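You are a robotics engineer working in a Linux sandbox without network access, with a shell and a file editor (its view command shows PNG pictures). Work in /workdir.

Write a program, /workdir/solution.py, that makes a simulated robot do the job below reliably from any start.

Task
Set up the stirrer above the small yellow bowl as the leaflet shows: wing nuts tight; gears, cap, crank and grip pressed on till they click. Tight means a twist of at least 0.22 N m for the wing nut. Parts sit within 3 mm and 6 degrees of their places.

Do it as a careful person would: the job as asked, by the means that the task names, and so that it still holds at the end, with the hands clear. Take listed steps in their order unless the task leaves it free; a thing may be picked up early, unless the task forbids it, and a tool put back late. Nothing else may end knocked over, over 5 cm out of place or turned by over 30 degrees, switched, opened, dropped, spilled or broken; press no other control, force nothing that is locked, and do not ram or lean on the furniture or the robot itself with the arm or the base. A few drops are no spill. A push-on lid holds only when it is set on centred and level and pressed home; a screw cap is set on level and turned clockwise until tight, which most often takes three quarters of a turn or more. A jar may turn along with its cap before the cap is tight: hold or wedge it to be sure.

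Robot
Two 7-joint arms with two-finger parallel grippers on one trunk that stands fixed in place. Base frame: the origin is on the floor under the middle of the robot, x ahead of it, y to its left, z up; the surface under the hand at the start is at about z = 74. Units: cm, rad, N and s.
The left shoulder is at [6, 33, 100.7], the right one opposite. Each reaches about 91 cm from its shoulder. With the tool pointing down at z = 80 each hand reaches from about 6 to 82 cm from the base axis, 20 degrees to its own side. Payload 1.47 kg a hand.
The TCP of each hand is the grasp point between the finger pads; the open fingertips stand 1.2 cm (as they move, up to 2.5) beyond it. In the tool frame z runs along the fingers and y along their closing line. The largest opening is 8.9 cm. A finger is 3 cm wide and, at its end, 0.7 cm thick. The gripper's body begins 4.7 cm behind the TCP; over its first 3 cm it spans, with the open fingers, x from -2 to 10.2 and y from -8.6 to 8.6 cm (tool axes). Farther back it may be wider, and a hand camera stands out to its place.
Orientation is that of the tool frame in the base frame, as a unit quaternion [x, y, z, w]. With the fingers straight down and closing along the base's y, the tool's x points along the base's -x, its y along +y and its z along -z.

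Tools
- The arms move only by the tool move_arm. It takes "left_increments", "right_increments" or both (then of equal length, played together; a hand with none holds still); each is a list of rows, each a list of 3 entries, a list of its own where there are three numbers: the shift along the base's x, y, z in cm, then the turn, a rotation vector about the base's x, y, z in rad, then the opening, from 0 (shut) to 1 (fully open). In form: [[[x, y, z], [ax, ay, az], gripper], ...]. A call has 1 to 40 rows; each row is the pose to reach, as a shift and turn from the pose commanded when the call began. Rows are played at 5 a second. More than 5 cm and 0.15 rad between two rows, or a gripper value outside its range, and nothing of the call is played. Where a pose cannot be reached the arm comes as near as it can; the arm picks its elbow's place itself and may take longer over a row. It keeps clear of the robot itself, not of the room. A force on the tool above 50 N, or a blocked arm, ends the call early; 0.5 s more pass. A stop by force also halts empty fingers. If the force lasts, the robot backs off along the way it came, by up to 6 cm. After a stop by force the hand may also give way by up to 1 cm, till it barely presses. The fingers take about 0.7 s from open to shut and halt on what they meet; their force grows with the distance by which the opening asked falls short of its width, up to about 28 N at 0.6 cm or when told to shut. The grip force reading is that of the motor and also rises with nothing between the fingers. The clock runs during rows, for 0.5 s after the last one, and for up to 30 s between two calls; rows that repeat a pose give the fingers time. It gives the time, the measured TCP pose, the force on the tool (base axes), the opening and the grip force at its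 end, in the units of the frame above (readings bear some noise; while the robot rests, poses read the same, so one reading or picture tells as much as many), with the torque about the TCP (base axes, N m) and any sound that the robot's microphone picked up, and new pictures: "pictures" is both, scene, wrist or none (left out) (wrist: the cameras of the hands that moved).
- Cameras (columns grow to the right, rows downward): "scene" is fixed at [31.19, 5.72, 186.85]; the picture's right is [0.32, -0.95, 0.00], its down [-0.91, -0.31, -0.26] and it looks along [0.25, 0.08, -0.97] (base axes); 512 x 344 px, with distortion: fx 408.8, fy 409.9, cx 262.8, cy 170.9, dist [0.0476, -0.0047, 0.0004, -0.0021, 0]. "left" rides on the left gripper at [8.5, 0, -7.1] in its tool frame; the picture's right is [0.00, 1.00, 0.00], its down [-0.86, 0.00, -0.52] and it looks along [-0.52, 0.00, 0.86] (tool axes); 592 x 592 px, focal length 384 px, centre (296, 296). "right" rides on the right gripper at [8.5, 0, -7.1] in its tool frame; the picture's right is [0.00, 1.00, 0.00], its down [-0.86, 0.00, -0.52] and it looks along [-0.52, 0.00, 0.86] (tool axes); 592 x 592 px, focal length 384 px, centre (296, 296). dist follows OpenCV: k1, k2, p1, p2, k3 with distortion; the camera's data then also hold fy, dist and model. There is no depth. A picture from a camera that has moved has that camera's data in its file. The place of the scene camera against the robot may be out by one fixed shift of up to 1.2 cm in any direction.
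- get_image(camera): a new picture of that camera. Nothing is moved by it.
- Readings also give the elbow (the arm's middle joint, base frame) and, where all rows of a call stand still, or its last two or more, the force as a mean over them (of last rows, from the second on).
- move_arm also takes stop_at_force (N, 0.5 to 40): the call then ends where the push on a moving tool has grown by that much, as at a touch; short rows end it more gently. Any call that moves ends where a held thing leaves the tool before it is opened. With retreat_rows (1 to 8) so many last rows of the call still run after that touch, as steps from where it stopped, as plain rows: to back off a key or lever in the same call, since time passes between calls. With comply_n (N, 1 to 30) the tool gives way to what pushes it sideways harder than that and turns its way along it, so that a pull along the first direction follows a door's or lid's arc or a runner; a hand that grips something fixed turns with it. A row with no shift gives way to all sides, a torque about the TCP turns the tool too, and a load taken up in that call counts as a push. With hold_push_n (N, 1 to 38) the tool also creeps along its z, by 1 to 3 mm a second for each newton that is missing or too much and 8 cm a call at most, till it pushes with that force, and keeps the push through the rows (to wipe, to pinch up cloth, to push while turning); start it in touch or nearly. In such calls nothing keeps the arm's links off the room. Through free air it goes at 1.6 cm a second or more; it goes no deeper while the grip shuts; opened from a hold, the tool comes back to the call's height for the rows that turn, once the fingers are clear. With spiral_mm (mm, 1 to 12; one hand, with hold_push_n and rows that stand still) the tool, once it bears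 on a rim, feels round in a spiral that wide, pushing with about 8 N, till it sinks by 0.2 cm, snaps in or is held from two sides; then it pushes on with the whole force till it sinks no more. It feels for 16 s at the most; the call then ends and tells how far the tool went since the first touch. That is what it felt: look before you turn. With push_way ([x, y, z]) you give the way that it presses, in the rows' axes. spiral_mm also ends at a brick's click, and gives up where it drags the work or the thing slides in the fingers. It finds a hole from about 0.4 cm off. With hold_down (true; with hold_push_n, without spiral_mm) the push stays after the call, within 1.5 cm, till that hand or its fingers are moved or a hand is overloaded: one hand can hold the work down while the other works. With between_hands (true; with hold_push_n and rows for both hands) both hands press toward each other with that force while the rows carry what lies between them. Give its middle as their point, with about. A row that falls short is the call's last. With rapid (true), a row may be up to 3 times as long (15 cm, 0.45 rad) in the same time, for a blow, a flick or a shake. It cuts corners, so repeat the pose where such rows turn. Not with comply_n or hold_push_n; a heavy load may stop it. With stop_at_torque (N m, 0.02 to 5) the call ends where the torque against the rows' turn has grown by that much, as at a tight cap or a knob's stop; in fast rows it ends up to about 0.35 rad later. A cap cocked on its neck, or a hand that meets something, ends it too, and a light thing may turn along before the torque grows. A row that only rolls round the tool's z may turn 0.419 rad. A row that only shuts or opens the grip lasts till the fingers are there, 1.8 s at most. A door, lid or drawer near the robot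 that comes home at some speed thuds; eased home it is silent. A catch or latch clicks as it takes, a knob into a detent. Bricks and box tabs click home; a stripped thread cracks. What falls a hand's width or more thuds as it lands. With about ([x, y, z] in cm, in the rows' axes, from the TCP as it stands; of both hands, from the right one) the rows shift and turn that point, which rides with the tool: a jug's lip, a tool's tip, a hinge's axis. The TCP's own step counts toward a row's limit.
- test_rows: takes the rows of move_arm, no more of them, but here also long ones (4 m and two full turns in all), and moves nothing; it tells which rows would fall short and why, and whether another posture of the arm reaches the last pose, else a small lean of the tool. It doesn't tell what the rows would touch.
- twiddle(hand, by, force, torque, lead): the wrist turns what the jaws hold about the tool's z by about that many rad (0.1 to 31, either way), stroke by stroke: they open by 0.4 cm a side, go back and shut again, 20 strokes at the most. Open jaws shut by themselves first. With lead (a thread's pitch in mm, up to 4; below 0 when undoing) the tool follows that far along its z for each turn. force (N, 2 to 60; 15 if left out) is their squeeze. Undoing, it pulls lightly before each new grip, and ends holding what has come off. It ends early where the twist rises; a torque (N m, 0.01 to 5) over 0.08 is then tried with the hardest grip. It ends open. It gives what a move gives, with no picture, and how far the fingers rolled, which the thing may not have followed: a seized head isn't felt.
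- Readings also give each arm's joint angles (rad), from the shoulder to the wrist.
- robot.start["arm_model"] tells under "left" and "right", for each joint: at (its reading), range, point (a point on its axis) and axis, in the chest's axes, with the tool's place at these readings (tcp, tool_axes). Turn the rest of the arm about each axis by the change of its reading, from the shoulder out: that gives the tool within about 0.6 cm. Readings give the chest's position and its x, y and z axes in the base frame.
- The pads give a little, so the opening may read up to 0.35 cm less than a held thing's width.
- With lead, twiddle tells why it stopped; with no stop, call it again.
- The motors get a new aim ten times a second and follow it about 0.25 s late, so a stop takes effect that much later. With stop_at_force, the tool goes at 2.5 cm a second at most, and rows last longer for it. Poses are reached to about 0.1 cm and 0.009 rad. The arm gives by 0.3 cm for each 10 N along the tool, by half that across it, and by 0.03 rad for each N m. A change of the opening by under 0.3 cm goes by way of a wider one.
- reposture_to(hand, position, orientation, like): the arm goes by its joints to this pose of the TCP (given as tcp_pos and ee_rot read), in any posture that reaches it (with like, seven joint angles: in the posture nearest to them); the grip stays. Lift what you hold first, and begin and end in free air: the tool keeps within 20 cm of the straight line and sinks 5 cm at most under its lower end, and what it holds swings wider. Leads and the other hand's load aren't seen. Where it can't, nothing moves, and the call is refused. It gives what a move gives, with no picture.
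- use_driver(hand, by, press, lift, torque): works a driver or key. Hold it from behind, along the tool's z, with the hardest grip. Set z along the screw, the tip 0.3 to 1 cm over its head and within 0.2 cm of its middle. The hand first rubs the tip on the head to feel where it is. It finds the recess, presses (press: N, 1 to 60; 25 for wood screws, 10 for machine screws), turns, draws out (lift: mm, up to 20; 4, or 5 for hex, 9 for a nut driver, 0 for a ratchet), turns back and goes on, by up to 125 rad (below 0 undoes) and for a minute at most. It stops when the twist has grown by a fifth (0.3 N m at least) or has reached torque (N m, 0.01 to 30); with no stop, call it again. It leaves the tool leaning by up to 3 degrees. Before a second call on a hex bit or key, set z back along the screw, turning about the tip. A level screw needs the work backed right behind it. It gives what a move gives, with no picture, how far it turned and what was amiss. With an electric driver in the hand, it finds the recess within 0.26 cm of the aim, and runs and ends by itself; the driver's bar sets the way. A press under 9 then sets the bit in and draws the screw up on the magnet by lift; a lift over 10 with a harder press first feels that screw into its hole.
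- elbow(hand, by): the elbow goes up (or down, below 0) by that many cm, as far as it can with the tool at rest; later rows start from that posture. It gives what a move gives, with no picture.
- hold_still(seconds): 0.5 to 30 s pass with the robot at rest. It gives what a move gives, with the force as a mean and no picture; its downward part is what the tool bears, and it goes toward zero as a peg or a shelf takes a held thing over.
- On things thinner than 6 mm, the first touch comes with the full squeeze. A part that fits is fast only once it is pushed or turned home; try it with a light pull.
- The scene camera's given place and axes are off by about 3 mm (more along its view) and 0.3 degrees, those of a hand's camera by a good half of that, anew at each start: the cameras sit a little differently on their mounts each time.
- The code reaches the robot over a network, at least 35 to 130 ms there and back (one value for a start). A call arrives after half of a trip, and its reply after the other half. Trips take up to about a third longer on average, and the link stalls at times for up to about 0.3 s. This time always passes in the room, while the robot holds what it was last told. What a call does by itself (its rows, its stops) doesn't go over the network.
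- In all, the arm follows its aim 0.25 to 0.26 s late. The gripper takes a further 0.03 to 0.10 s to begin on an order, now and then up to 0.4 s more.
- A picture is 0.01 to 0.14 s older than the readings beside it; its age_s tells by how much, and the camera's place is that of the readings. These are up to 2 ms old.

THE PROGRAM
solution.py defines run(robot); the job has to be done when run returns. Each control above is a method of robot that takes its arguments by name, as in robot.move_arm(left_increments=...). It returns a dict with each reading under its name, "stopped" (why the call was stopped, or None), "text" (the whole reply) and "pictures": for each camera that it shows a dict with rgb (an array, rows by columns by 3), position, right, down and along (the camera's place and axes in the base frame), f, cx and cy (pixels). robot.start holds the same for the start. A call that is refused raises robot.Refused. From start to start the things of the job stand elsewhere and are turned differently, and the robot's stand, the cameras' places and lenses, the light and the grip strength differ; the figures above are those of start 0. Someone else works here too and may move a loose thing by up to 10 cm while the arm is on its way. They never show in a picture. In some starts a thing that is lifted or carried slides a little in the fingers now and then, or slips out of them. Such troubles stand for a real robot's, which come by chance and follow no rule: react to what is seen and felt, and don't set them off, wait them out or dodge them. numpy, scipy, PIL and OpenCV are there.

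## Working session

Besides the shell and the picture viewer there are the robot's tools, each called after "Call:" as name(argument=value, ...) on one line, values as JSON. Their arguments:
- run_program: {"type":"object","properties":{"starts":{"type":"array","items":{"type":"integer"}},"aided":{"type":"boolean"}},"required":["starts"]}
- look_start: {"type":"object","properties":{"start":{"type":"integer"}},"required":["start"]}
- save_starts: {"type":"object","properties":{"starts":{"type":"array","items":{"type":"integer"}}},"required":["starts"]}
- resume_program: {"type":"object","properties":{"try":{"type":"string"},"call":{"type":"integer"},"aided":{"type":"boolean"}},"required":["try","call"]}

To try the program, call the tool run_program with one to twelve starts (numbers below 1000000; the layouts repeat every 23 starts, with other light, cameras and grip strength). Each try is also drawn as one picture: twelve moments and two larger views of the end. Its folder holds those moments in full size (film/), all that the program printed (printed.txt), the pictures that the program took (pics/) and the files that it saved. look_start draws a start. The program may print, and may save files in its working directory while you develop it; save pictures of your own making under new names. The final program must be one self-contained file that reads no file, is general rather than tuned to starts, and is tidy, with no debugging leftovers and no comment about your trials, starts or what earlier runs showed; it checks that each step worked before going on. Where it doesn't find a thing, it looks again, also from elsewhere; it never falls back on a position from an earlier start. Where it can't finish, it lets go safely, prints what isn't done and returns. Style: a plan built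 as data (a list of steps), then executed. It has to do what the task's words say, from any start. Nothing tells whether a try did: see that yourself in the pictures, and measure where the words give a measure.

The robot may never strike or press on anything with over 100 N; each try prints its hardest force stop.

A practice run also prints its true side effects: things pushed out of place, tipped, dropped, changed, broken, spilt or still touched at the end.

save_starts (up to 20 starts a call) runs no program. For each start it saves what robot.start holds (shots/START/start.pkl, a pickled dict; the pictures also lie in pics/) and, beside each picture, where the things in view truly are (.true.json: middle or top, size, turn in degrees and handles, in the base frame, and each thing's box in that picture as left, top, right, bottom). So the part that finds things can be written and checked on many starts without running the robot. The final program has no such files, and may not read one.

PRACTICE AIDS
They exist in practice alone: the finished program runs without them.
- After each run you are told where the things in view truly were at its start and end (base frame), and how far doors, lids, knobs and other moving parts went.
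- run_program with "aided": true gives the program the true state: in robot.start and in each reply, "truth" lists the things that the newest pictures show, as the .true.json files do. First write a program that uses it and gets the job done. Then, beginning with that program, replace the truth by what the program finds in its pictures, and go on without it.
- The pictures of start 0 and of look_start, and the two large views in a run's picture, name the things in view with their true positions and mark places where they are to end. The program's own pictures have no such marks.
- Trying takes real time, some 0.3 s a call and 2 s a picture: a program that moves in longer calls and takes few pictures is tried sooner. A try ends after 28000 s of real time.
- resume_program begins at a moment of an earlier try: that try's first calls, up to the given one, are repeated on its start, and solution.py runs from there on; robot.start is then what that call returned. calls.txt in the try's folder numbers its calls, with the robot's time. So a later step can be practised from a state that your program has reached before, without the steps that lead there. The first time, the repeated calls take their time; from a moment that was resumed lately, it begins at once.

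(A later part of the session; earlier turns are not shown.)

```bash
cd /workdir; sed -n 380,740p src/70_work.py; cat src/80_plan.py
```

```text
                other.pose = change @ other.pose

    def find_base_again(self):
        """Looks for the stirrer round where it stood."""
        before = self.base.pose
        views = self.two_looks(before[:3, 3])
        if not views or all(map(self.follow_stirrer, views)):
            return
        others = [thing for thing in self.things if thing not in self.mounted.values()]
        pose = find_large(BASE, views, before[:2, 3], (14, 14), others).pose
        self.move_along(self.base, pose @ turn(Z * np.pi * (pose[:3, 0] @ before[:3, 0] < 0)))
        if not all(map(self.follow_stirrer, views)):
            self.move_along(self.base, before)

    def bring(self, arm, place):
        """Carries what the hand holds to above a place, high enough to see past it if it can; returns the Reach."""
        reach = reach_place(arm, place, arm.width, arm.grasp, self.obstacles())
        if not reach:
            raise Trouble("the place is out of reach")
        poses = [raised(reach.hover, height) for height in (0, 3, 8)]
        postures, within = arm.chain.solve(poses, near=reach.joints)
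        target = apply(place.pose, circle(0.5, place.depth + arm.held.shape.points[:, 2].min()))
        for k, pose in enumerate(poses):
            back = arm.grasp @ inverse(pose)
            eye, points = apply(arm.grasp, MOUNT[:3, 3]), apply(back, target)
            within[k] &= not any(solid.hides(eye, points, 0.2).any() for solid in arm.held.shape.solids)
        arm.shunned.append(reach.pose)
        self.travel(arm, poses[within.argmax()], postures[within.argmax()])
        arm.shunned.pop()
        return reach

    def let_go(self, arm, opening, height):
        arm.held = None
        arm.set_width(opening)
        back = arm.pose @ shift(z=-4.5)
        arm.glide(back, pace=1.2, rest=0)
        arm.glide(raised(back, height), opening=FULL_WIDTH)

    def put_down(self, arm, place):
        """Lowers the held part on a place till it bears; if it has moved much in the fingers, looks where it lies."""
        part, grasp = arm.held, arm.grasp
        reach = self.bring(arm, place)
        known = self.follow_slide(arm, arm.picture()) and alike(arm.grasp, grasp)
        goal = raised(place.pose @ reach.spin @ (arm.grasp if known else grasp), place.drop)
        if known:
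            arm.glide(raised(goal, 1.2))
            arm.check_way()
        arm.glide(raised(goal, -0.3), pace=0.2, stop_at_force=3)
        self.trace("down", part, None, place.pose @ reach.spin)
        known &= abs(arm.pose[2, 3] - goal[2, 3]) < 0.7 and not arm.slipped
        self.let_go(arm, reach.opening, 4)
        part.pose = place.pose @ reach.spin
        if not (known and place.steady):
            self.forget(part)

    def sink(self, arm, goal, free_torque=None):
        """Lowers the tool to a pose, unless the held part bears on something; whether it is there freely."""
        start = arm.pose[2, 3] - goal[2, 3]
        slow = np.linspace(min(start, 0.8), 0, 7)
        heights = [*np.linspace(start, slow[0], int(np.ceil((start - slow[0]) / 2)) + 1)[1:], *slow[1:]]
        arm.follow([raised(goal, height) for height in heights], stop_at_force=4)
        self.trace("sunk", arm.held, None, goal @ inverse(arm.grasp))
        return arm.pose[2, 3] - goal[2, 3] < 0.2 and (
            free_torque is None or np.linalg.norm((arm.torque - free_torque)[:2]) < 0.15)

    def slide_on(self, arm, step, seat):
        """Lowers the held part over the edges on its way, pecking round where it catches; whether it gets there."""
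        goal, torque, spacing = seat @ arm.grasp, arm.torque, 0.16
        edges = np.arange(step.depth - 0.3, 0, -0.3) if step.shape is BRIDGE else (
            step.depth - 0.4 - np.array((0, THREAD_LENGTH) if step.carrier == "base" else (0,)))
        for level in [*edges[edges > step.stop + 0.2], step.stop - 0.05]:
            for count, offset in enumerate(spacing * PECKS):
                trial = frame(offset) @ goal
                if count:
                    arm.follow([raised(arm.commanded, 0.15), raised(trial, (arm.pose - goal)[2, 3] + 0.15)])
                free = self.sink(arm, raised(trial, level), torque if level > 0 else None)
                if arm.slipped:
                    return False
                if arm.snapped or not free and (arm.pose - goal)[2, 3] < step.enough:
                    return True
                goal = frame((GIVE * arm.force + 0.7 * offset * free) * (1, 1, 0)) @ goal
                if free:
                    break
            else:
                return False
            spacing = 0.08
        return True

    def press(self, arm, seat):
        """Pushes the held part down, harder and harder while it bears on its place; whether it snaps home."""
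        if self.sink(arm, raised(arm.pose, seat[2, 3] - 0.6 - arm.held.pose[2, 3])):
            return arm.snapped
        for force in (10, 14, 20):
            if not arm.snapped and not arm.slipped and arm.held.pose[2, 3] > seat[2, 3] - 0.7:
                arm.play(STILL * 6, hold_push_n=force, push_way=DOWNWARD)
                self.trace(f"pressed {force}", arm.held, None, seat)
        return arm.snapped

    def strokes(self, arm, seat, height, sense, **options):
        """Turns the held nut down (sense 1) or up (-1) about the axis that the hand feels; yields after each half turn."""
        nut = arm.held
        axis = frame(np.r_[nut.pose[:2, 3], seat[2, 3]], seat[:3, :3])
        for _ in range(22):
            stroke = np.clip(2.0 - sense * arm.chain.roll_sense * arm.joints[6], 0.2, np.pi)
            poses = [turned_about(axis, -sense * angle) @ arm.pose for angle in np.linspace(0, stroke, 24)[1:]]
            arm.follow(poses, hold_push_n=3, push_way=[0, 0, -sense], **options)
            self.trace("stroke", nut, None, axis)
            yield nut.pose[2, 3] - seat[2, 3]
            yielded = (arm.pose - poses[-1])[:3, 3] + GIVE * arm.force
            axis = frame(yielded * (0.4, 0.4, 0) * (stroke > 2)) @ axis
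            height = np.clip(height - sense * THREAD_PITCH * stroke / (2 * np.pi), 0, THREAD_START)
            arm.held = None
            arm.set_width(5.6)
            nut.pose = nearest_spin(raised(axis, height), nut.pose)
            tool = nearest_spin(nut.pose @ grasp_on(NUT.holds[0], 0), arm.pose)
            arm.follow([tool @ turn(-Z * sense * angle) for angle in [*np.linspace(0, np.pi, 9), np.pi, np.pi]],
                       [5.6] * 10 + [0], rapid=True)
            arm.held, arm.grasp = nut, inverse(nut.pose) @ arm.pose

    def screw(self, arm, seat):
        """Screws the held nut down till the twist says that it is tight; whether it is."""
        return any(height < 0.25 and "torque" in (arm.stopped or "")
                   for height in self.strokes(arm, seat, THREAD_START, 1, stop_at_torque=NUT_TORQUE))

    def unscrew(self, arm):
        """Screws the held nut off, if it sits on a rod."""
        for seat in [self.place_for(step).pose for step in self.plan if step.shape is NUT]:
            x, y, z = apply(inverse(seat), arm.held.pose[:3, 3])
            if math.hypot(x, y) < 0.4 and abs(z) < THREAD_LENGTH:
                if not any(height > THREAD_LENGTH for height in self.strokes(arm, seat, z, -1)):
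                    arm.held = None
                    self.let_go(arm, 5.6, 4)
                    raise Trouble("the wing nut does not come off")

    def crank_back(self, arm):
        """Turns the crank by its grip to where the leaflet shows it."""
        crank, start = self.mounted["crank"], arm.pose
        angle = np.clip(difference(self.place_for(self.step_named("crank")).pose, crank.pose)[5], -0.8, 0.8)
        if abs(angle) > 0.03:
            arm.follow([turned_about(crank.pose, share * angle) @ start for share in np.r_[np.linspace(0.1, 1, 10), 1]],
                       stop_at_force=5)
            self.move_along(crank, turned_about(crank.pose, difference(arm.pose, start)[5]) @ crank.pose)

    def line_up(self, arm, step):
        """Carries the held part to above its place, till neither has moved on the way; returns the Reach."""
        for _ in range(4):
            place, grasp = self.place_for(step), arm.grasp
            reach = self.bring(arm, place)
            view = arm.picture()
            if not self.follow_slide(arm, view):
                raise Trouble(f"the {step.name} has moved in the fingers")
            if not self.follow_stirrer(view):
                self.find_base_again()
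            elif alike(self.place_for(step).pose, place.pose) and alike(inverse(arm.grasp), inverse(grasp), 2.5):
                self.refit_carrier(self.mounted[step.carrier], view)
                return reach
        raise Trouble(f"the place of the {step.name} is not clear")

    def set_on(self, arm, step):
        """Carries the held part to its place and slides it on; returns the Reach, the seat and whether it is on."""
        reach = self.line_up(arm, step)
        seat = self.mounted[step.carrier].pose @ step.seat @ reach.spin @ shift(y=RIM_SHIFT * (step.shape is BOWL))
        above = raised(seat @ arm.grasp, step.depth + 0.4)
        arm.glide(raised(above, 2), rest=0)
        arm.check_way()
        arm.aim(above, pace=0.5, stop_at_force=6)
        self.trace("above", arm.held, None, raised(seat, step.depth + 0.4))
        if arm.stopped and not arm.slipped and arm.pose[2, 3] > above[2, 3] + 0.7:
            raise Trouble(f"something is in the way of the {step.name}")
        on = not arm.slipped and self.slide_on(arm, step, seat)
        return reach, seat, on and (step.finish != "press" or arm.snapped or self.press(arm, seat))

    def draw_off(self, arm, step, seat):
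        """Lifts the held part off its place again; whether it comes."""
        arm.glide(raised(arm.pose, seat[2, 3] + step.depth + 1.5 - arm.held.pose[2, 3]), pace=0.5, stop_at_force=7)
        return not arm.stopped

    def mount(self, arm, step):
        part, arm.snapped = arm.held, False
        for _ in range(2):
            reach, seat, on = self.set_on(arm, step)
            if on or arm.slipped or not self.draw_off(arm, step, seat):
                break
            arm.shunned.append(reach.pose)
        else:
            raise Trouble(f"the {step.name} does not go on")
        fast = step.finish == "set" or on and (step.finish == "press" or self.screw(arm, seat))
        if fast and step.carrier == "crank":
            self.crank_back(arm)
        self.let_go(arm, reach.opening, max(step.depth - 2, 3))
        self.confirm(arm, step, part, fast)

    def glances(self, arm, spot):
        """Pictures of a spot: from where the hand is, if it points down, and then from two sides."""
        if steepness(arm.pose) < 0.85:
            yield arm.picture()
        for more in 0, 1.6:
            view = self.look(arm, spot, 24, yaw_of(arm.pose @ DOWN) + more, -0.3)
            if view:
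                yield view

    def seen_at(self, step, part, seat, views):
        """A part as some views show it at its seat, or caught on the way there."""
        others, play, fits = self.others(part), 0.3 if step.shape is BOWL else 0.1, []
        for height in 0, 1.2, max(step.depth - THREAD_LENGTH, 0.5), step.depth:
            seen = Thing(step.shape, raised(seat, height))
            fit([seen], views, others, (8, 6, 4, 3, 2, 2), [stiffness((play, play, 0.1, 0.02, 0.02, 0.2))])
            seen.pose = seen.pose if step.shape.period else nearest_spin(seen.pose, seat)
            seen.merit = match(seen, views, others) + 0.1 * (height == 0)
            fits.append(seen)
        return max(fits, key=lambda seen: seen.merit)

    def confirm(self, arm, step, part, fast):
        """Looks whether a part sits in its place, and notes it as mounted or as loose."""
        carrier, views, seen = self.mounted[step.carrier], [], None
        for view in self.glances(arm, part.heart):
            views.append(view)
            self.follow_stirrer(view)
            seat = carrier.pose @ step.seat
            seat = nearest_spin(seat, part.pose) if step.finish == "screw" else seat
            seen = self.seen_at(step, part, seat, views)
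            self.trace("mounted", seen, view, seat)
            error = difference(seen.pose, seat)
            seated = seen.merit > 0.45 and max(np.linalg.norm(error[:2]), abs(error[2]), 2.7 * np.linalg.norm(error[3:])) < 0.23
            if fast and (seated or step.finish != "set"):
                part.pose = moved(seat, error * LEVEL * seated)
                part.carrier, self.mounted[step.name] = carrier, part
                for thing in carrier, part:
                    if thing.shape.tips:
                        self.refit_carrier(thing, view)
                return
        if seen and seen.merit > 0.5:
            part.pose = seen.pose
        else:
            self.forget(part)
        raise Trouble(f"the {step.name} is not home")

    def free_hands(self):
        """Puts down whatever a hand still holds after a trouble, or looks for what it has lost."""
        arm = self.active
        part = arm.held
        if arm.slipped:
            arm.held = None
            arm.glide(raised(arm.pose, 4), opening=FULL_WIDTH)
            self.forget(part)
        elif part:
            self.lift(arm)
            around = self.obstacles()
            for drop, rest in itertools.product((0, 0.6, 1.5), part.shape.rests):
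                for stop in itertools.islice(self.resting_places(arm, part, rest), 16):
                    stop.drop = drop
                    if reach_place(arm, stop, arm.width, arm.grasp, around):
                        return self.put_down(arm, stop)
            raise Trouble(f"there is no place for the {part.shape.name}")

    def advance(self, step):
        """Mounts a step's part, or does the next thing that is needed for that."""
        if not self.loose(step.shape):
            self.search_table(step.shape)
        place, parts = self.place_for(step), self.loose(step.shape)
        if not parts:
            self.phantoms.clear()
            raise Trouble(f"no {step.shape.name} is in sight")
        seat = cKDTree(apply(place.pose, step.shape.cloud))
        blockers = [other for other in self.loose() if other not in parts and seat.query(other.cloud)[0].min() < 0.7]
        free = [part for part in parts if not any(self.lying_on(part))]
        if not blockers and free:
            routes = []
            for part in free:
                around = self.obstacles(part)
                routes.append((*self.route(part, step, around, around), part))
            cost, pick, part = min(routes, key=lambda route: route[0])
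            if pick:
                self.trace(f"route {cost:.1f}", part, pick=pick, direct=True)
                self.take(pick, part)
                return self.mount(pick.arm, step)
        first = blockers or free or list(self.lying_on(parts[0]))
        if not any(map(self.move_aside, first)):
            self.forget(first[0])
            raise Trouble(f"there is no way to take the {first[0].shape.name}")

    def persist(self, name, action, tries):
        """Repeats an action, with free hands, till it tells that its work is done; whether it is."""
        for _ in range(tries):
            try:
                self.free_hands()
                if action():
                    return True
            except (Trouble, self.robot.Refused) as trouble:
                print(f"{name}: {trouble}")
                self.trace(f"!! {trouble}")
        return False

    def is_crowded(self, part):
        """Whether a part would be shut in by the stirrer, or could be taken only at the risk of disturbing it."""
        step = self.next_step(part.shape)
        gap = cKDTree(Obstacles(self.planned(each.name) for each in self.plan).cloud).query(part.cloud)[0].min()
        limit = LAST_RESORT
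        if step.carrier == "base" and gap < 14:
            ways = itertools.islice(picks(self.arms, part, Obstacles(self.site(self.plan[0]))), 8)
            limit = min([limit] + [pick.cost + 0.3 for pick in ways])
        return gap < 1.0 or not any(pick.cost < limit for pick in picks(self.arms, part, Obstacles(self.site(step))))

    def clear_site(self):
        """Moves one part that lies too near to where the stirrer goes; whether none is left."""
        for part in self.loose():
            if part.shape is not BOWL and self.cleared.count(part) < 2 and self.is_crowded(part):
                self.cleared.append(part)
                if self.move_aside(part):
                    return False
        return True

    def is_askew(self, step):
        """Whether a mounted part, looked at from both sides, has been turned out of its place."""
        part = self.mounted[step.name]
        for side in 1, -1:
            view = self.look(self.active, part.heart, 22, yaw_of(self.base.pose) + side * QUARTER, 0.1)
            if view:
                self.follow_stirrer(view)
                self.follow_turn(part, view)
            self.trace(f"askew {np.degrees(difference(part.pose, self.place_for(step).pose)[5]):.1f}")
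            if abs(difference(part.pose, self.place_for(step).pose)[5]) < ASKEW:
                return False
        return True

    def review(self, step):
        """Looks at the parts that a step may have turned; from the first that is askew on, all counts as not done."""
        for k, earlier in enumerate(self.plan):
            if earlier.shape is step.review and earlier.name in self.mounted and self.is_askew(earlier):
                print(f"{earlier.name}: it is askew and has to be mounted anew")
                for name in self.mounted.keys() & {later.name for later in self.plan[k:]}:
                    self.mounted.pop(name).carrier = None
        return True

    def prepare(self):
        """Finds the things and clears the stirrer's site; whether the work can begin."""
        if self.persist("survey", self.survey, 3):
            self.mounted["base"] = self.base
            self.persist("clearing", self.clear_site, 12)
        return bool(self.mounted)

    def perform(self, step):
        """Works at a step till it is done, and reviews what it may have disturbed; whether the work can go on."""
        if not self.persist(step.name, lambda: self.advance(step) or step.name in self.mounted, 16):
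            return False
        self.persist(step.name, lambda: self.review(step), 2)
        return True

    def withdraw(self):
        """Puts down what is still held, and takes the working hand clear."""
        arm = self.active
        if not self.persist("withdrawing", lambda: self.park(arm) or True, 3) and arm.held:
            arm.glide(raised(arm.pose, TABLE + 3 - arm.pose[2, 3]), pace=0.5, stop_at_force=3)
            self.let_go(arm, FULL_WIDTH, 10)


def make_plan():
    """The leaflet's steps in their order; x runs along the base toward the robot's left."""
    sides = (("left", ROD_SPREAD), ("right", -ROD_SPREAD))
    plan, level = [Step("bowl", BOWL, "base", shift(z=PLATE_TOP), 1.5)], PLATE_TOP
    for shape, height in ((PILLAR, 8.15), (CLAMP, 1.0), (SPACER, 2.2)):
        plan += [Step(f"{side} {shape.name}", shape, "base", shift(x, 0, level) @ turn(Z * np.pi * (x > 0)),
                      ROD_TOP - level, stop=1.0 if shape is PILLAR else 0.0, enough=1.6) for side, x in sides]
        level += height
    plan.append(Step("bridge", BRIDGE, "base", shift(z=level), ROD_TOP - level, enough=0.9, review=CLAMP))
    level += 1.2
    plan += [Step(f"{side} wing nut", NUT, "base", shift(x, 0, level), ROD_TOP - level, "screw", 0.9,
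                  review=CLAMP if side == "right" else None) for side, x in sides]
    return plan + [
        Step("white beater", WHITE, "bridge", shift(BEATER_SPREAD, 0, 1.2), 11.1, stop=0.2, enough=1.65),
        Step("red beater", RED, "bridge", shift(-BEATER_SPREAD, 0, 1.2), 11.1, stop=0.2, enough=1.65),
        Step("left gear", GEAR, "white beater", shift(z=1.4), 2.98, "press", 0.5),
        Step("right gear", GEAR, "red beater", shift(z=1.4), 3.88, "press", 0.5),
        Step("cap", CAP, "white beater", shift(z=3.4), 0.98, "press", 0.5),
        Step("crank", CRANK, "red beater", shift(z=3.4) @ turn(Z * np.pi), 1.88, "press", 0.5),
        Step("grip", GRIP, "crank", shift(CRANK_THROW, 0, 2.8), 1.53, "press", 0.5)]


def run(robot):
    plan = make_plan()
    worker = Worker(robot, plan)
    if worker.prepare():
        for _ in range(2 * len(plan)):
            step = worker.next_step()
            if not step or not worker.perform(step):
                break
    worker.withdraw()
    left = [step.name for step in plan if step.name not in worker.mounted]
    print("not done: " + ", ".join(left) if left else "the stirrer is set up")
```

```bash
cd /workdir; cat src/20_shapes.py
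```

```text
# ---------------------------------------------------------------- the things

MAKESHIFT, LAST_RESORT = 1.0, 2.5    # the costs of holds that serve only to lay a thing over, and of those it may swing in


@dataclass(eq=False)
class Hold:
    """A line on a thing along which the pads can close on it: z runs up the line and y across it."""

    pose: np.ndarray
    length: float
    width: float
    cost: float = 0.0


def holds(low, high, width, x=0.0, turns=(0,), cost=0.0):
    return [Hold(shift(x, 0, low) @ turn(Z * angle), high - low, width, cost) for angle in turns]


@dataclass(eq=False)
class Shape:
    """A kind of thing, in its own frame; z is up once it is in its place."""

    name: str
    solids: list                                # convex pieces; the first `painted` bear the colour
    rims: list = field(default_factory=list)    # edges in faces that look along z, or against it if at z = 0
    colour: str = ""
    painted: int = 9
    rests: tuple = ((0, 0),)                    # pitch and roll of the ways in which it may lie
    period: float = 0.0                         # the least turn about z that shows; 0 if it is round
    count: int = 1
    wires: list = field(default_factory=list)   # pieces that take up room but are seen through
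    holds: list = field(default_factory=list)
    mouth: np.ndarray = None                    # the opening through which its rims are seen, if it is hollow
    flip: np.ndarray = None                     # the move that turns it over, if it looks the same then
    tips: "Shape" = None                        # the ends of the pins on which it takes other parts
    floor: tuple = None                         # half length, half width and height of a face on which parts may lie

    def cloud(self):
        return np.vstack([solid.surface(0.5 if solid.radius < 6 else 0.9) for solid in self.solids + self.wires])

    def points(self):
        return np.vstack([solid.points for solid in self.solids + self.wires])

    def heart(self):
        """The middle of the coloured pieces."""
        points = np.vstack([solid.points for solid in self.solids[:self.painted]])
        return (points.min(0) + points.max(0)) / 2

    def radius(self):
        return np.linalg.norm(self.points - self.heart, axis=1).max()


@dataclass(eq=False)
class Thing:
    shape: Shape
    pose: np.ndarray
    carrier: "Thing" = None                     # what it has been mounted on
    merit: float = 0.0                          # how well the pictures in which it was found showed it
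    doubts: int = 0                             # how often it was found again where it had seemed not to be

    @property
    def heart(self):
        return apply(self.pose, self.shape.heart)

    @property
    def cloud(self):
        return apply(self.pose, self.shape.cloud)


def joined(things):
    """Some things as one, in the frame of the first."""
    shape = Shape("whole", [], period=2 * np.pi)
    for thing in things:
        pose = inverse(things[0].pose) @ thing.pose
        shape.solids += [Solid(apply(pose, solid.points)) for solid in thing.shape.solids]
        shape.wires += [Solid(apply(pose, solid.points)) for solid in thing.shape.wires]
        shape.rims += [apply(pose, rim) for rim in thing.shape.rims if thing.shape.mouth is None]
    return Thing(shape, things[0].pose)


QUARTER = np.pi / 2
PLATE_TOP, ROD_TOP, ROD_SPREAD, BEATER_SPREAD, CRANK_THROW = 1.4, 15.4, 12.8, 2.8, 5.0


def pin(low, top, x=0.0):
    return lathe((0.39, low), (0.39, top - 0.1), (0.29, top), x=x)


def tips(top, *xs):
    return Shape("tips", [pin(top - 1.45, top, x) for x in xs], [circle(0.29, top, x) for x in xs])


def turned_over(height):
    return shift(z=height) @ turn(X * np.pi)


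def tube(name, length, grips):
    return Shape(name, [lathe((1.08, 0), (1.08, length))], [circle(0.46, length)], "black",
                 rests=((0, 0), (QUARTER, 0)), count=2, holds=grips, flip=turned_over(length))


def beater(colour, top):
    solids = [lathe((1.96, 0), (1.96, 1.4)), lathe((1.35, -1.4), (1.59, -1.15), (1.59, 0)),
              pin(1.4, top), lathe((0.23, -5.6), (0.23, -1.4))]
    cage = lathe((0.3, -11.1), (1.1, -10.1), (1.3, -7), (0.25, -5.6))
    grips = (holds(1.65, top, 0.78) + holds(0.25, 1.4, 3.96, cost=0.3) + holds(-0.8, 1.4, 3.96, cost=0.2)
             + holds(-5.2, -1.6, 0.55, cost=MAKESHIFT) + holds(-10, -7, 2.3, cost=LAST_RESORT))
    return Shape(colour + " beater", solids, [], colour, 2, ((1.485, 0), (0, 0)), wires=[cage], holds=grips,
                 tips=tips(top, 0))


def wing(side):
    points = [(0.7, 0.25), (1.5, 0.3), (2.1, 1.35), (2.05, 2.15), (1.35, 2.2), (0.7, 1.25)]
    return Solid([(side * x, y, z) for x, z in points for y in (-0.16, 0.16)])


BASE = Shape("base", [slab(-14.92, 14.92, 7.43, 0.75, 0, PLATE_TOP)]
             + [pin(PLATE_TOP, ROD_TOP, x) for x in (-ROD_SPREAD, ROD_SPREAD)],
             [circle(6.85, 1.8), circle(5.98, 1.8)], period=np.pi, tips=tips(ROD_TOP, -ROD_SPREAD, ROD_SPREAD),
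             floor=(14.9, 7.4, PLATE_TOP))
RACK = Shape("rack", [box((-8.2, 8.2), (-2.8, 2.8), zs) for zs in ((11.3, 12.5), (0, 0.5))]
             + [box(xs, (-2.8, 2.8), (0.5, 11.3)) for xs in ((-8.2, -7.2), (7.2, 8.2))],
             [circle(1.73, 12.5, x) for x in (-3.7, 3.7)], period=np.pi)
STRIP = Shape("peg strip", [box((-11, 11), (-2.4, 2.4), (0, 0.8))], period=np.pi,
              wires=[lathe((0.33, 0.8), (0.33, 2.2), x=x) for x in (8, 2.04, -3.48)] + [lathe((0.46, 0.8), (0.46, 2.55), x=-8.28)],
              floor=(11, 2.4, 0.8))
LEAFLET = Shape("leaflet", [box((0, 19), (-21, 21), (0, 0.4)),
                            Solid(corners((0, 0.5), (-21, 21), (0.5,)), corners((15, 15.5), (-21, 21), (26.6,)))],
                period=2 * np.pi)
BOWL = Shape("bowl", [lathe((9.98, 7.5), (9.98, 8.2))], [circle(8.81, 6.95), circle(6.03, 1.83)],
             wires=[lathe((5.6, 0), (6.2, 1.8), (9.1, 7), (9.1, 7.5))], mouth=circle(8.7, 8.2), floor=(5, 5, 0.3),
             holds=[Hold(shift(0, 9.41, 7.77) @ turn(-X * 0.625) @ shift(z=-3.1) @ turn(Z * angle), 3.4, 1.25)
                    for angle in (0, np.pi)])
BOWL.cloud = np.vstack([circle(radius, z) for radius, z in (
    (2, 0.3), (4, 0.3), (5.6, 0), (6.1, 1.8), (6.8, 3.1), (7.5, 4.4), (8.2, 5.7), (8.9, 7), (8.9, 8.2), (10, 7.5), (10, 8.2))])
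BRIDGE = Shape("bridge", [slab(-14.47, 14.47, 2.58, 0.57, 0, 1.2)],
               [circle(radius, 1.2, side * x) for radius, x in ((1.67, BEATER_SPREAD), (0.48, ROD_SPREAD))
                for side in (1, -1)], period=np.pi, floor=(14.4, 2.5, 1.2),
               holds=[holds(0.2, 1.2, 5.16, x, cost=0.1 * abs(x) + LAST_RESORT * (abs(x) > 3))[0]
                      for x in (0, 2.8, -2.8, 5.5, -5.5, 8.5, -8.5)])
PILLAR = tube("pillar", 8.15, holds(6.5, 8.15, 2.16) + holds(3.5, 8.15, 2.16, cost=0.1))
SPACER = tube("spacer", 2.2, holds(0.35, 2.2, 2.16))
CLAMP = Shape("rim clamp", [slab(-1.35, 4.01, 1.29, 0.47, 0, 1)], [circle(0.47, 1)], "blue",
              rests=((0, 0), (0, QUARTER)), period=2 * np.pi, count=2, flip=turned_over(1),
              holds=holds(0.22, 1, 2.58, 0.5) + holds(0.22, 1, 2.58, 0.5, (np.pi,), 0.1)
              + holds(0.22, 1, 5.36, 1.33, (QUARTER, -QUARTER), 0.3))
NUT = Shape("wing nut", [lathe((0.89, 0), (0.89, 1.2)), wing(1), wing(-1)], [circle(0.42, 1.2), circle(0.42, 0)], "grey",
            rests=((0, 0), (0, QUARTER), (0.36, QUARTER), (-0.36, QUARTER), (0, 2.2)), period=np.pi, count=2,
            holds=holds(0.3, 1.2, 1.78) + holds(0.9, 2.2, 4.2, 0, (QUARTER,), MAKESHIFT)
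            + holds(1.35, 2.2, 4.2, 0, (QUARTER,), MAKESHIFT + 0.5)
            + holds(0.9, 2.2, 4.05, 0, (QUARTER - 0.36, QUARTER + 0.36), MAKESHIFT + 0.3))
WHITE, RED = beater("white", 4.38), beater("red", 5.28)
GEAR = Shape("gear", [lathe((2.63, 0), (2.63, 0.82)), lathe((1.09, 0.82), (1.09, 2))],
             [circle(0.42, 2), circle(0.42, 0)], "orange", rests=((0, 0), (np.pi, 0), (2.5, 0), (QUARTER, 0)), count=2,
             holds=holds(1.0, 2, 2.18) + holds(-0.5, 0.82, 5.45, cost=MAKESHIFT))
CAP = Shape("cap", [lathe((0.78, 0), (0.78, 1.2), (0.58, 1.38))], [circle(0.42, 0)], "black",
            rests=((0, 0), (QUARTER, 0), (np.pi, 0)), holds=holds(0.25, 1.2, 1.56))
GRIP = Shape("grip", [lathe((1.08, 0), (1.08, 1.6)), lathe((1.08, 1.6), (1.23, 1.95), (1.23, 2.63), (0.98, 2.93))],
             [circle(0.42, 0)], "black", rests=((0, 0), (1.5, 0), (np.pi, 0)), holds=holds(0.9, 2.63, 2.46))
CRANK = Shape("crank", [lathe((1.09, 0), (1.09, 1.87)),
                        Solid(*[end for z in (1.87, 2.78) for end in (rounded(-1.08, 0.12, 1.05, 0.47, z),
                                                                      circle(0.8, z, CRANK_THROW))]),
                        pin(2.78, 4.33, CRANK_THROW)], [circle(0.42, 0)], "red", 2,
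              ((0.36, 0.15), (0.36, -0.15), (0.06, QUARTER), (0.06, -QUARTER), (-0.25, np.pi)), 2 * np.pi,
              holds=holds(0.3, 1.87, 2.18) + holds(0.3, 1.87, 2.18, 0, (np.pi,), 0.1)
              + holds(0.2, 2.8, 6.88, 2.36, (QUARTER, -QUARTER), 0.8)
              + holds(1.6, 2.8, 6.88, 2.36, (QUARTER, -QUARTER), MAKESHIFT + 0.3)
              + holds(3.0, 4.33, 0.78, CRANK_THROW, (0, np.pi), LAST_RESORT),
              tips=tips(4.33, CRANK_THROW))
POST = Shape("arm's foot", [lathe((7, 0), (7, 34))])
LOOSE = (GEAR, CLAMP, CRANK, RED, WHITE, PILLAR, GRIP, SPACER, CAP, NUT)

MOUNT = frame((8.5, 0, -7.12), np.array([[0, -0.856, -0.517], [1, 0, 0], [0, -0.517, 0.856]]))
FULL_WIDTH = 8.88
FINGER_EDGES = np.array([[(1.11, 4.45, 1.09), (-1.09, 4.45, 1.08)], [(-1.51, 4.45, 0.62), (-1.51, 4.45, -2.39)],
                         [(1.59, 5.12, 0.7), (1.59, 5.12, -0.56)], [(1.49, 4.75, 1.04), (1.49, 5.14, 1.04)],
                         [(1.18, 5.52, -0.62), (1.18, 5.53, -2.69)]])


def tip_reach(width):
    """How far the fingertips stand beyond the TCP at an opening."""
    return float(np.interp(width, [0, 2.7, 4.0, 5.3, 7.1, 8.9], [2.48, 2.52, 2.42, 2.26, 1.88, 1.22]))


@functools.lru_cache(maxsize=None)
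def finger_solids(width):
    tip, half = tip_reach(width), width / 2
    knuckle = corners((-1.3, 1.3), np.array([-2, 0]) + 5.75 + 0.33 * width, np.array([-1.3, 0.9]) + tip - 7.7)
    pivot = corners((-1.5, 1.5), (half + 0.3, half + 1.75), (tip - 4.9, tip - 3.5))
    parts = [corners((-1.5, 1.5), (half, half + 0.7), (tip - 1.4, tip)),
             corners((-1.5, 1.5), (half, half + 1.35), (tip - 4.2, tip - 1.3)),
             np.vstack([pivot, knuckle]),
             np.vstack([pivot, corners((-1.5, 1.5), (1.0, 2.6), (-6, -4.7))])]
    return [Solid(points * (1, side, 1)) for points in parts for side in (1, -1)]


HAND_BODY = [Solid(corners((-2.1, 2.1), (-4.6, 4.6), (-4.7,)), corners((-3.1, 3.1), (-5.4, 5.4), (-7,)),
                   corners((-4, 4), (-5.4, 5.4), (-16,))),
             box((-6, -3), (-1.8, 1.8), (-12.8, -8.4)),
             Solid(corners((7.3, 10.6), (-1.6, 1.6), (-9.6, -6.2)), corners((3,), (-1, 1), (-13.2, -11))),
             lathe((4.7, -15), (4.7, -31))]
```

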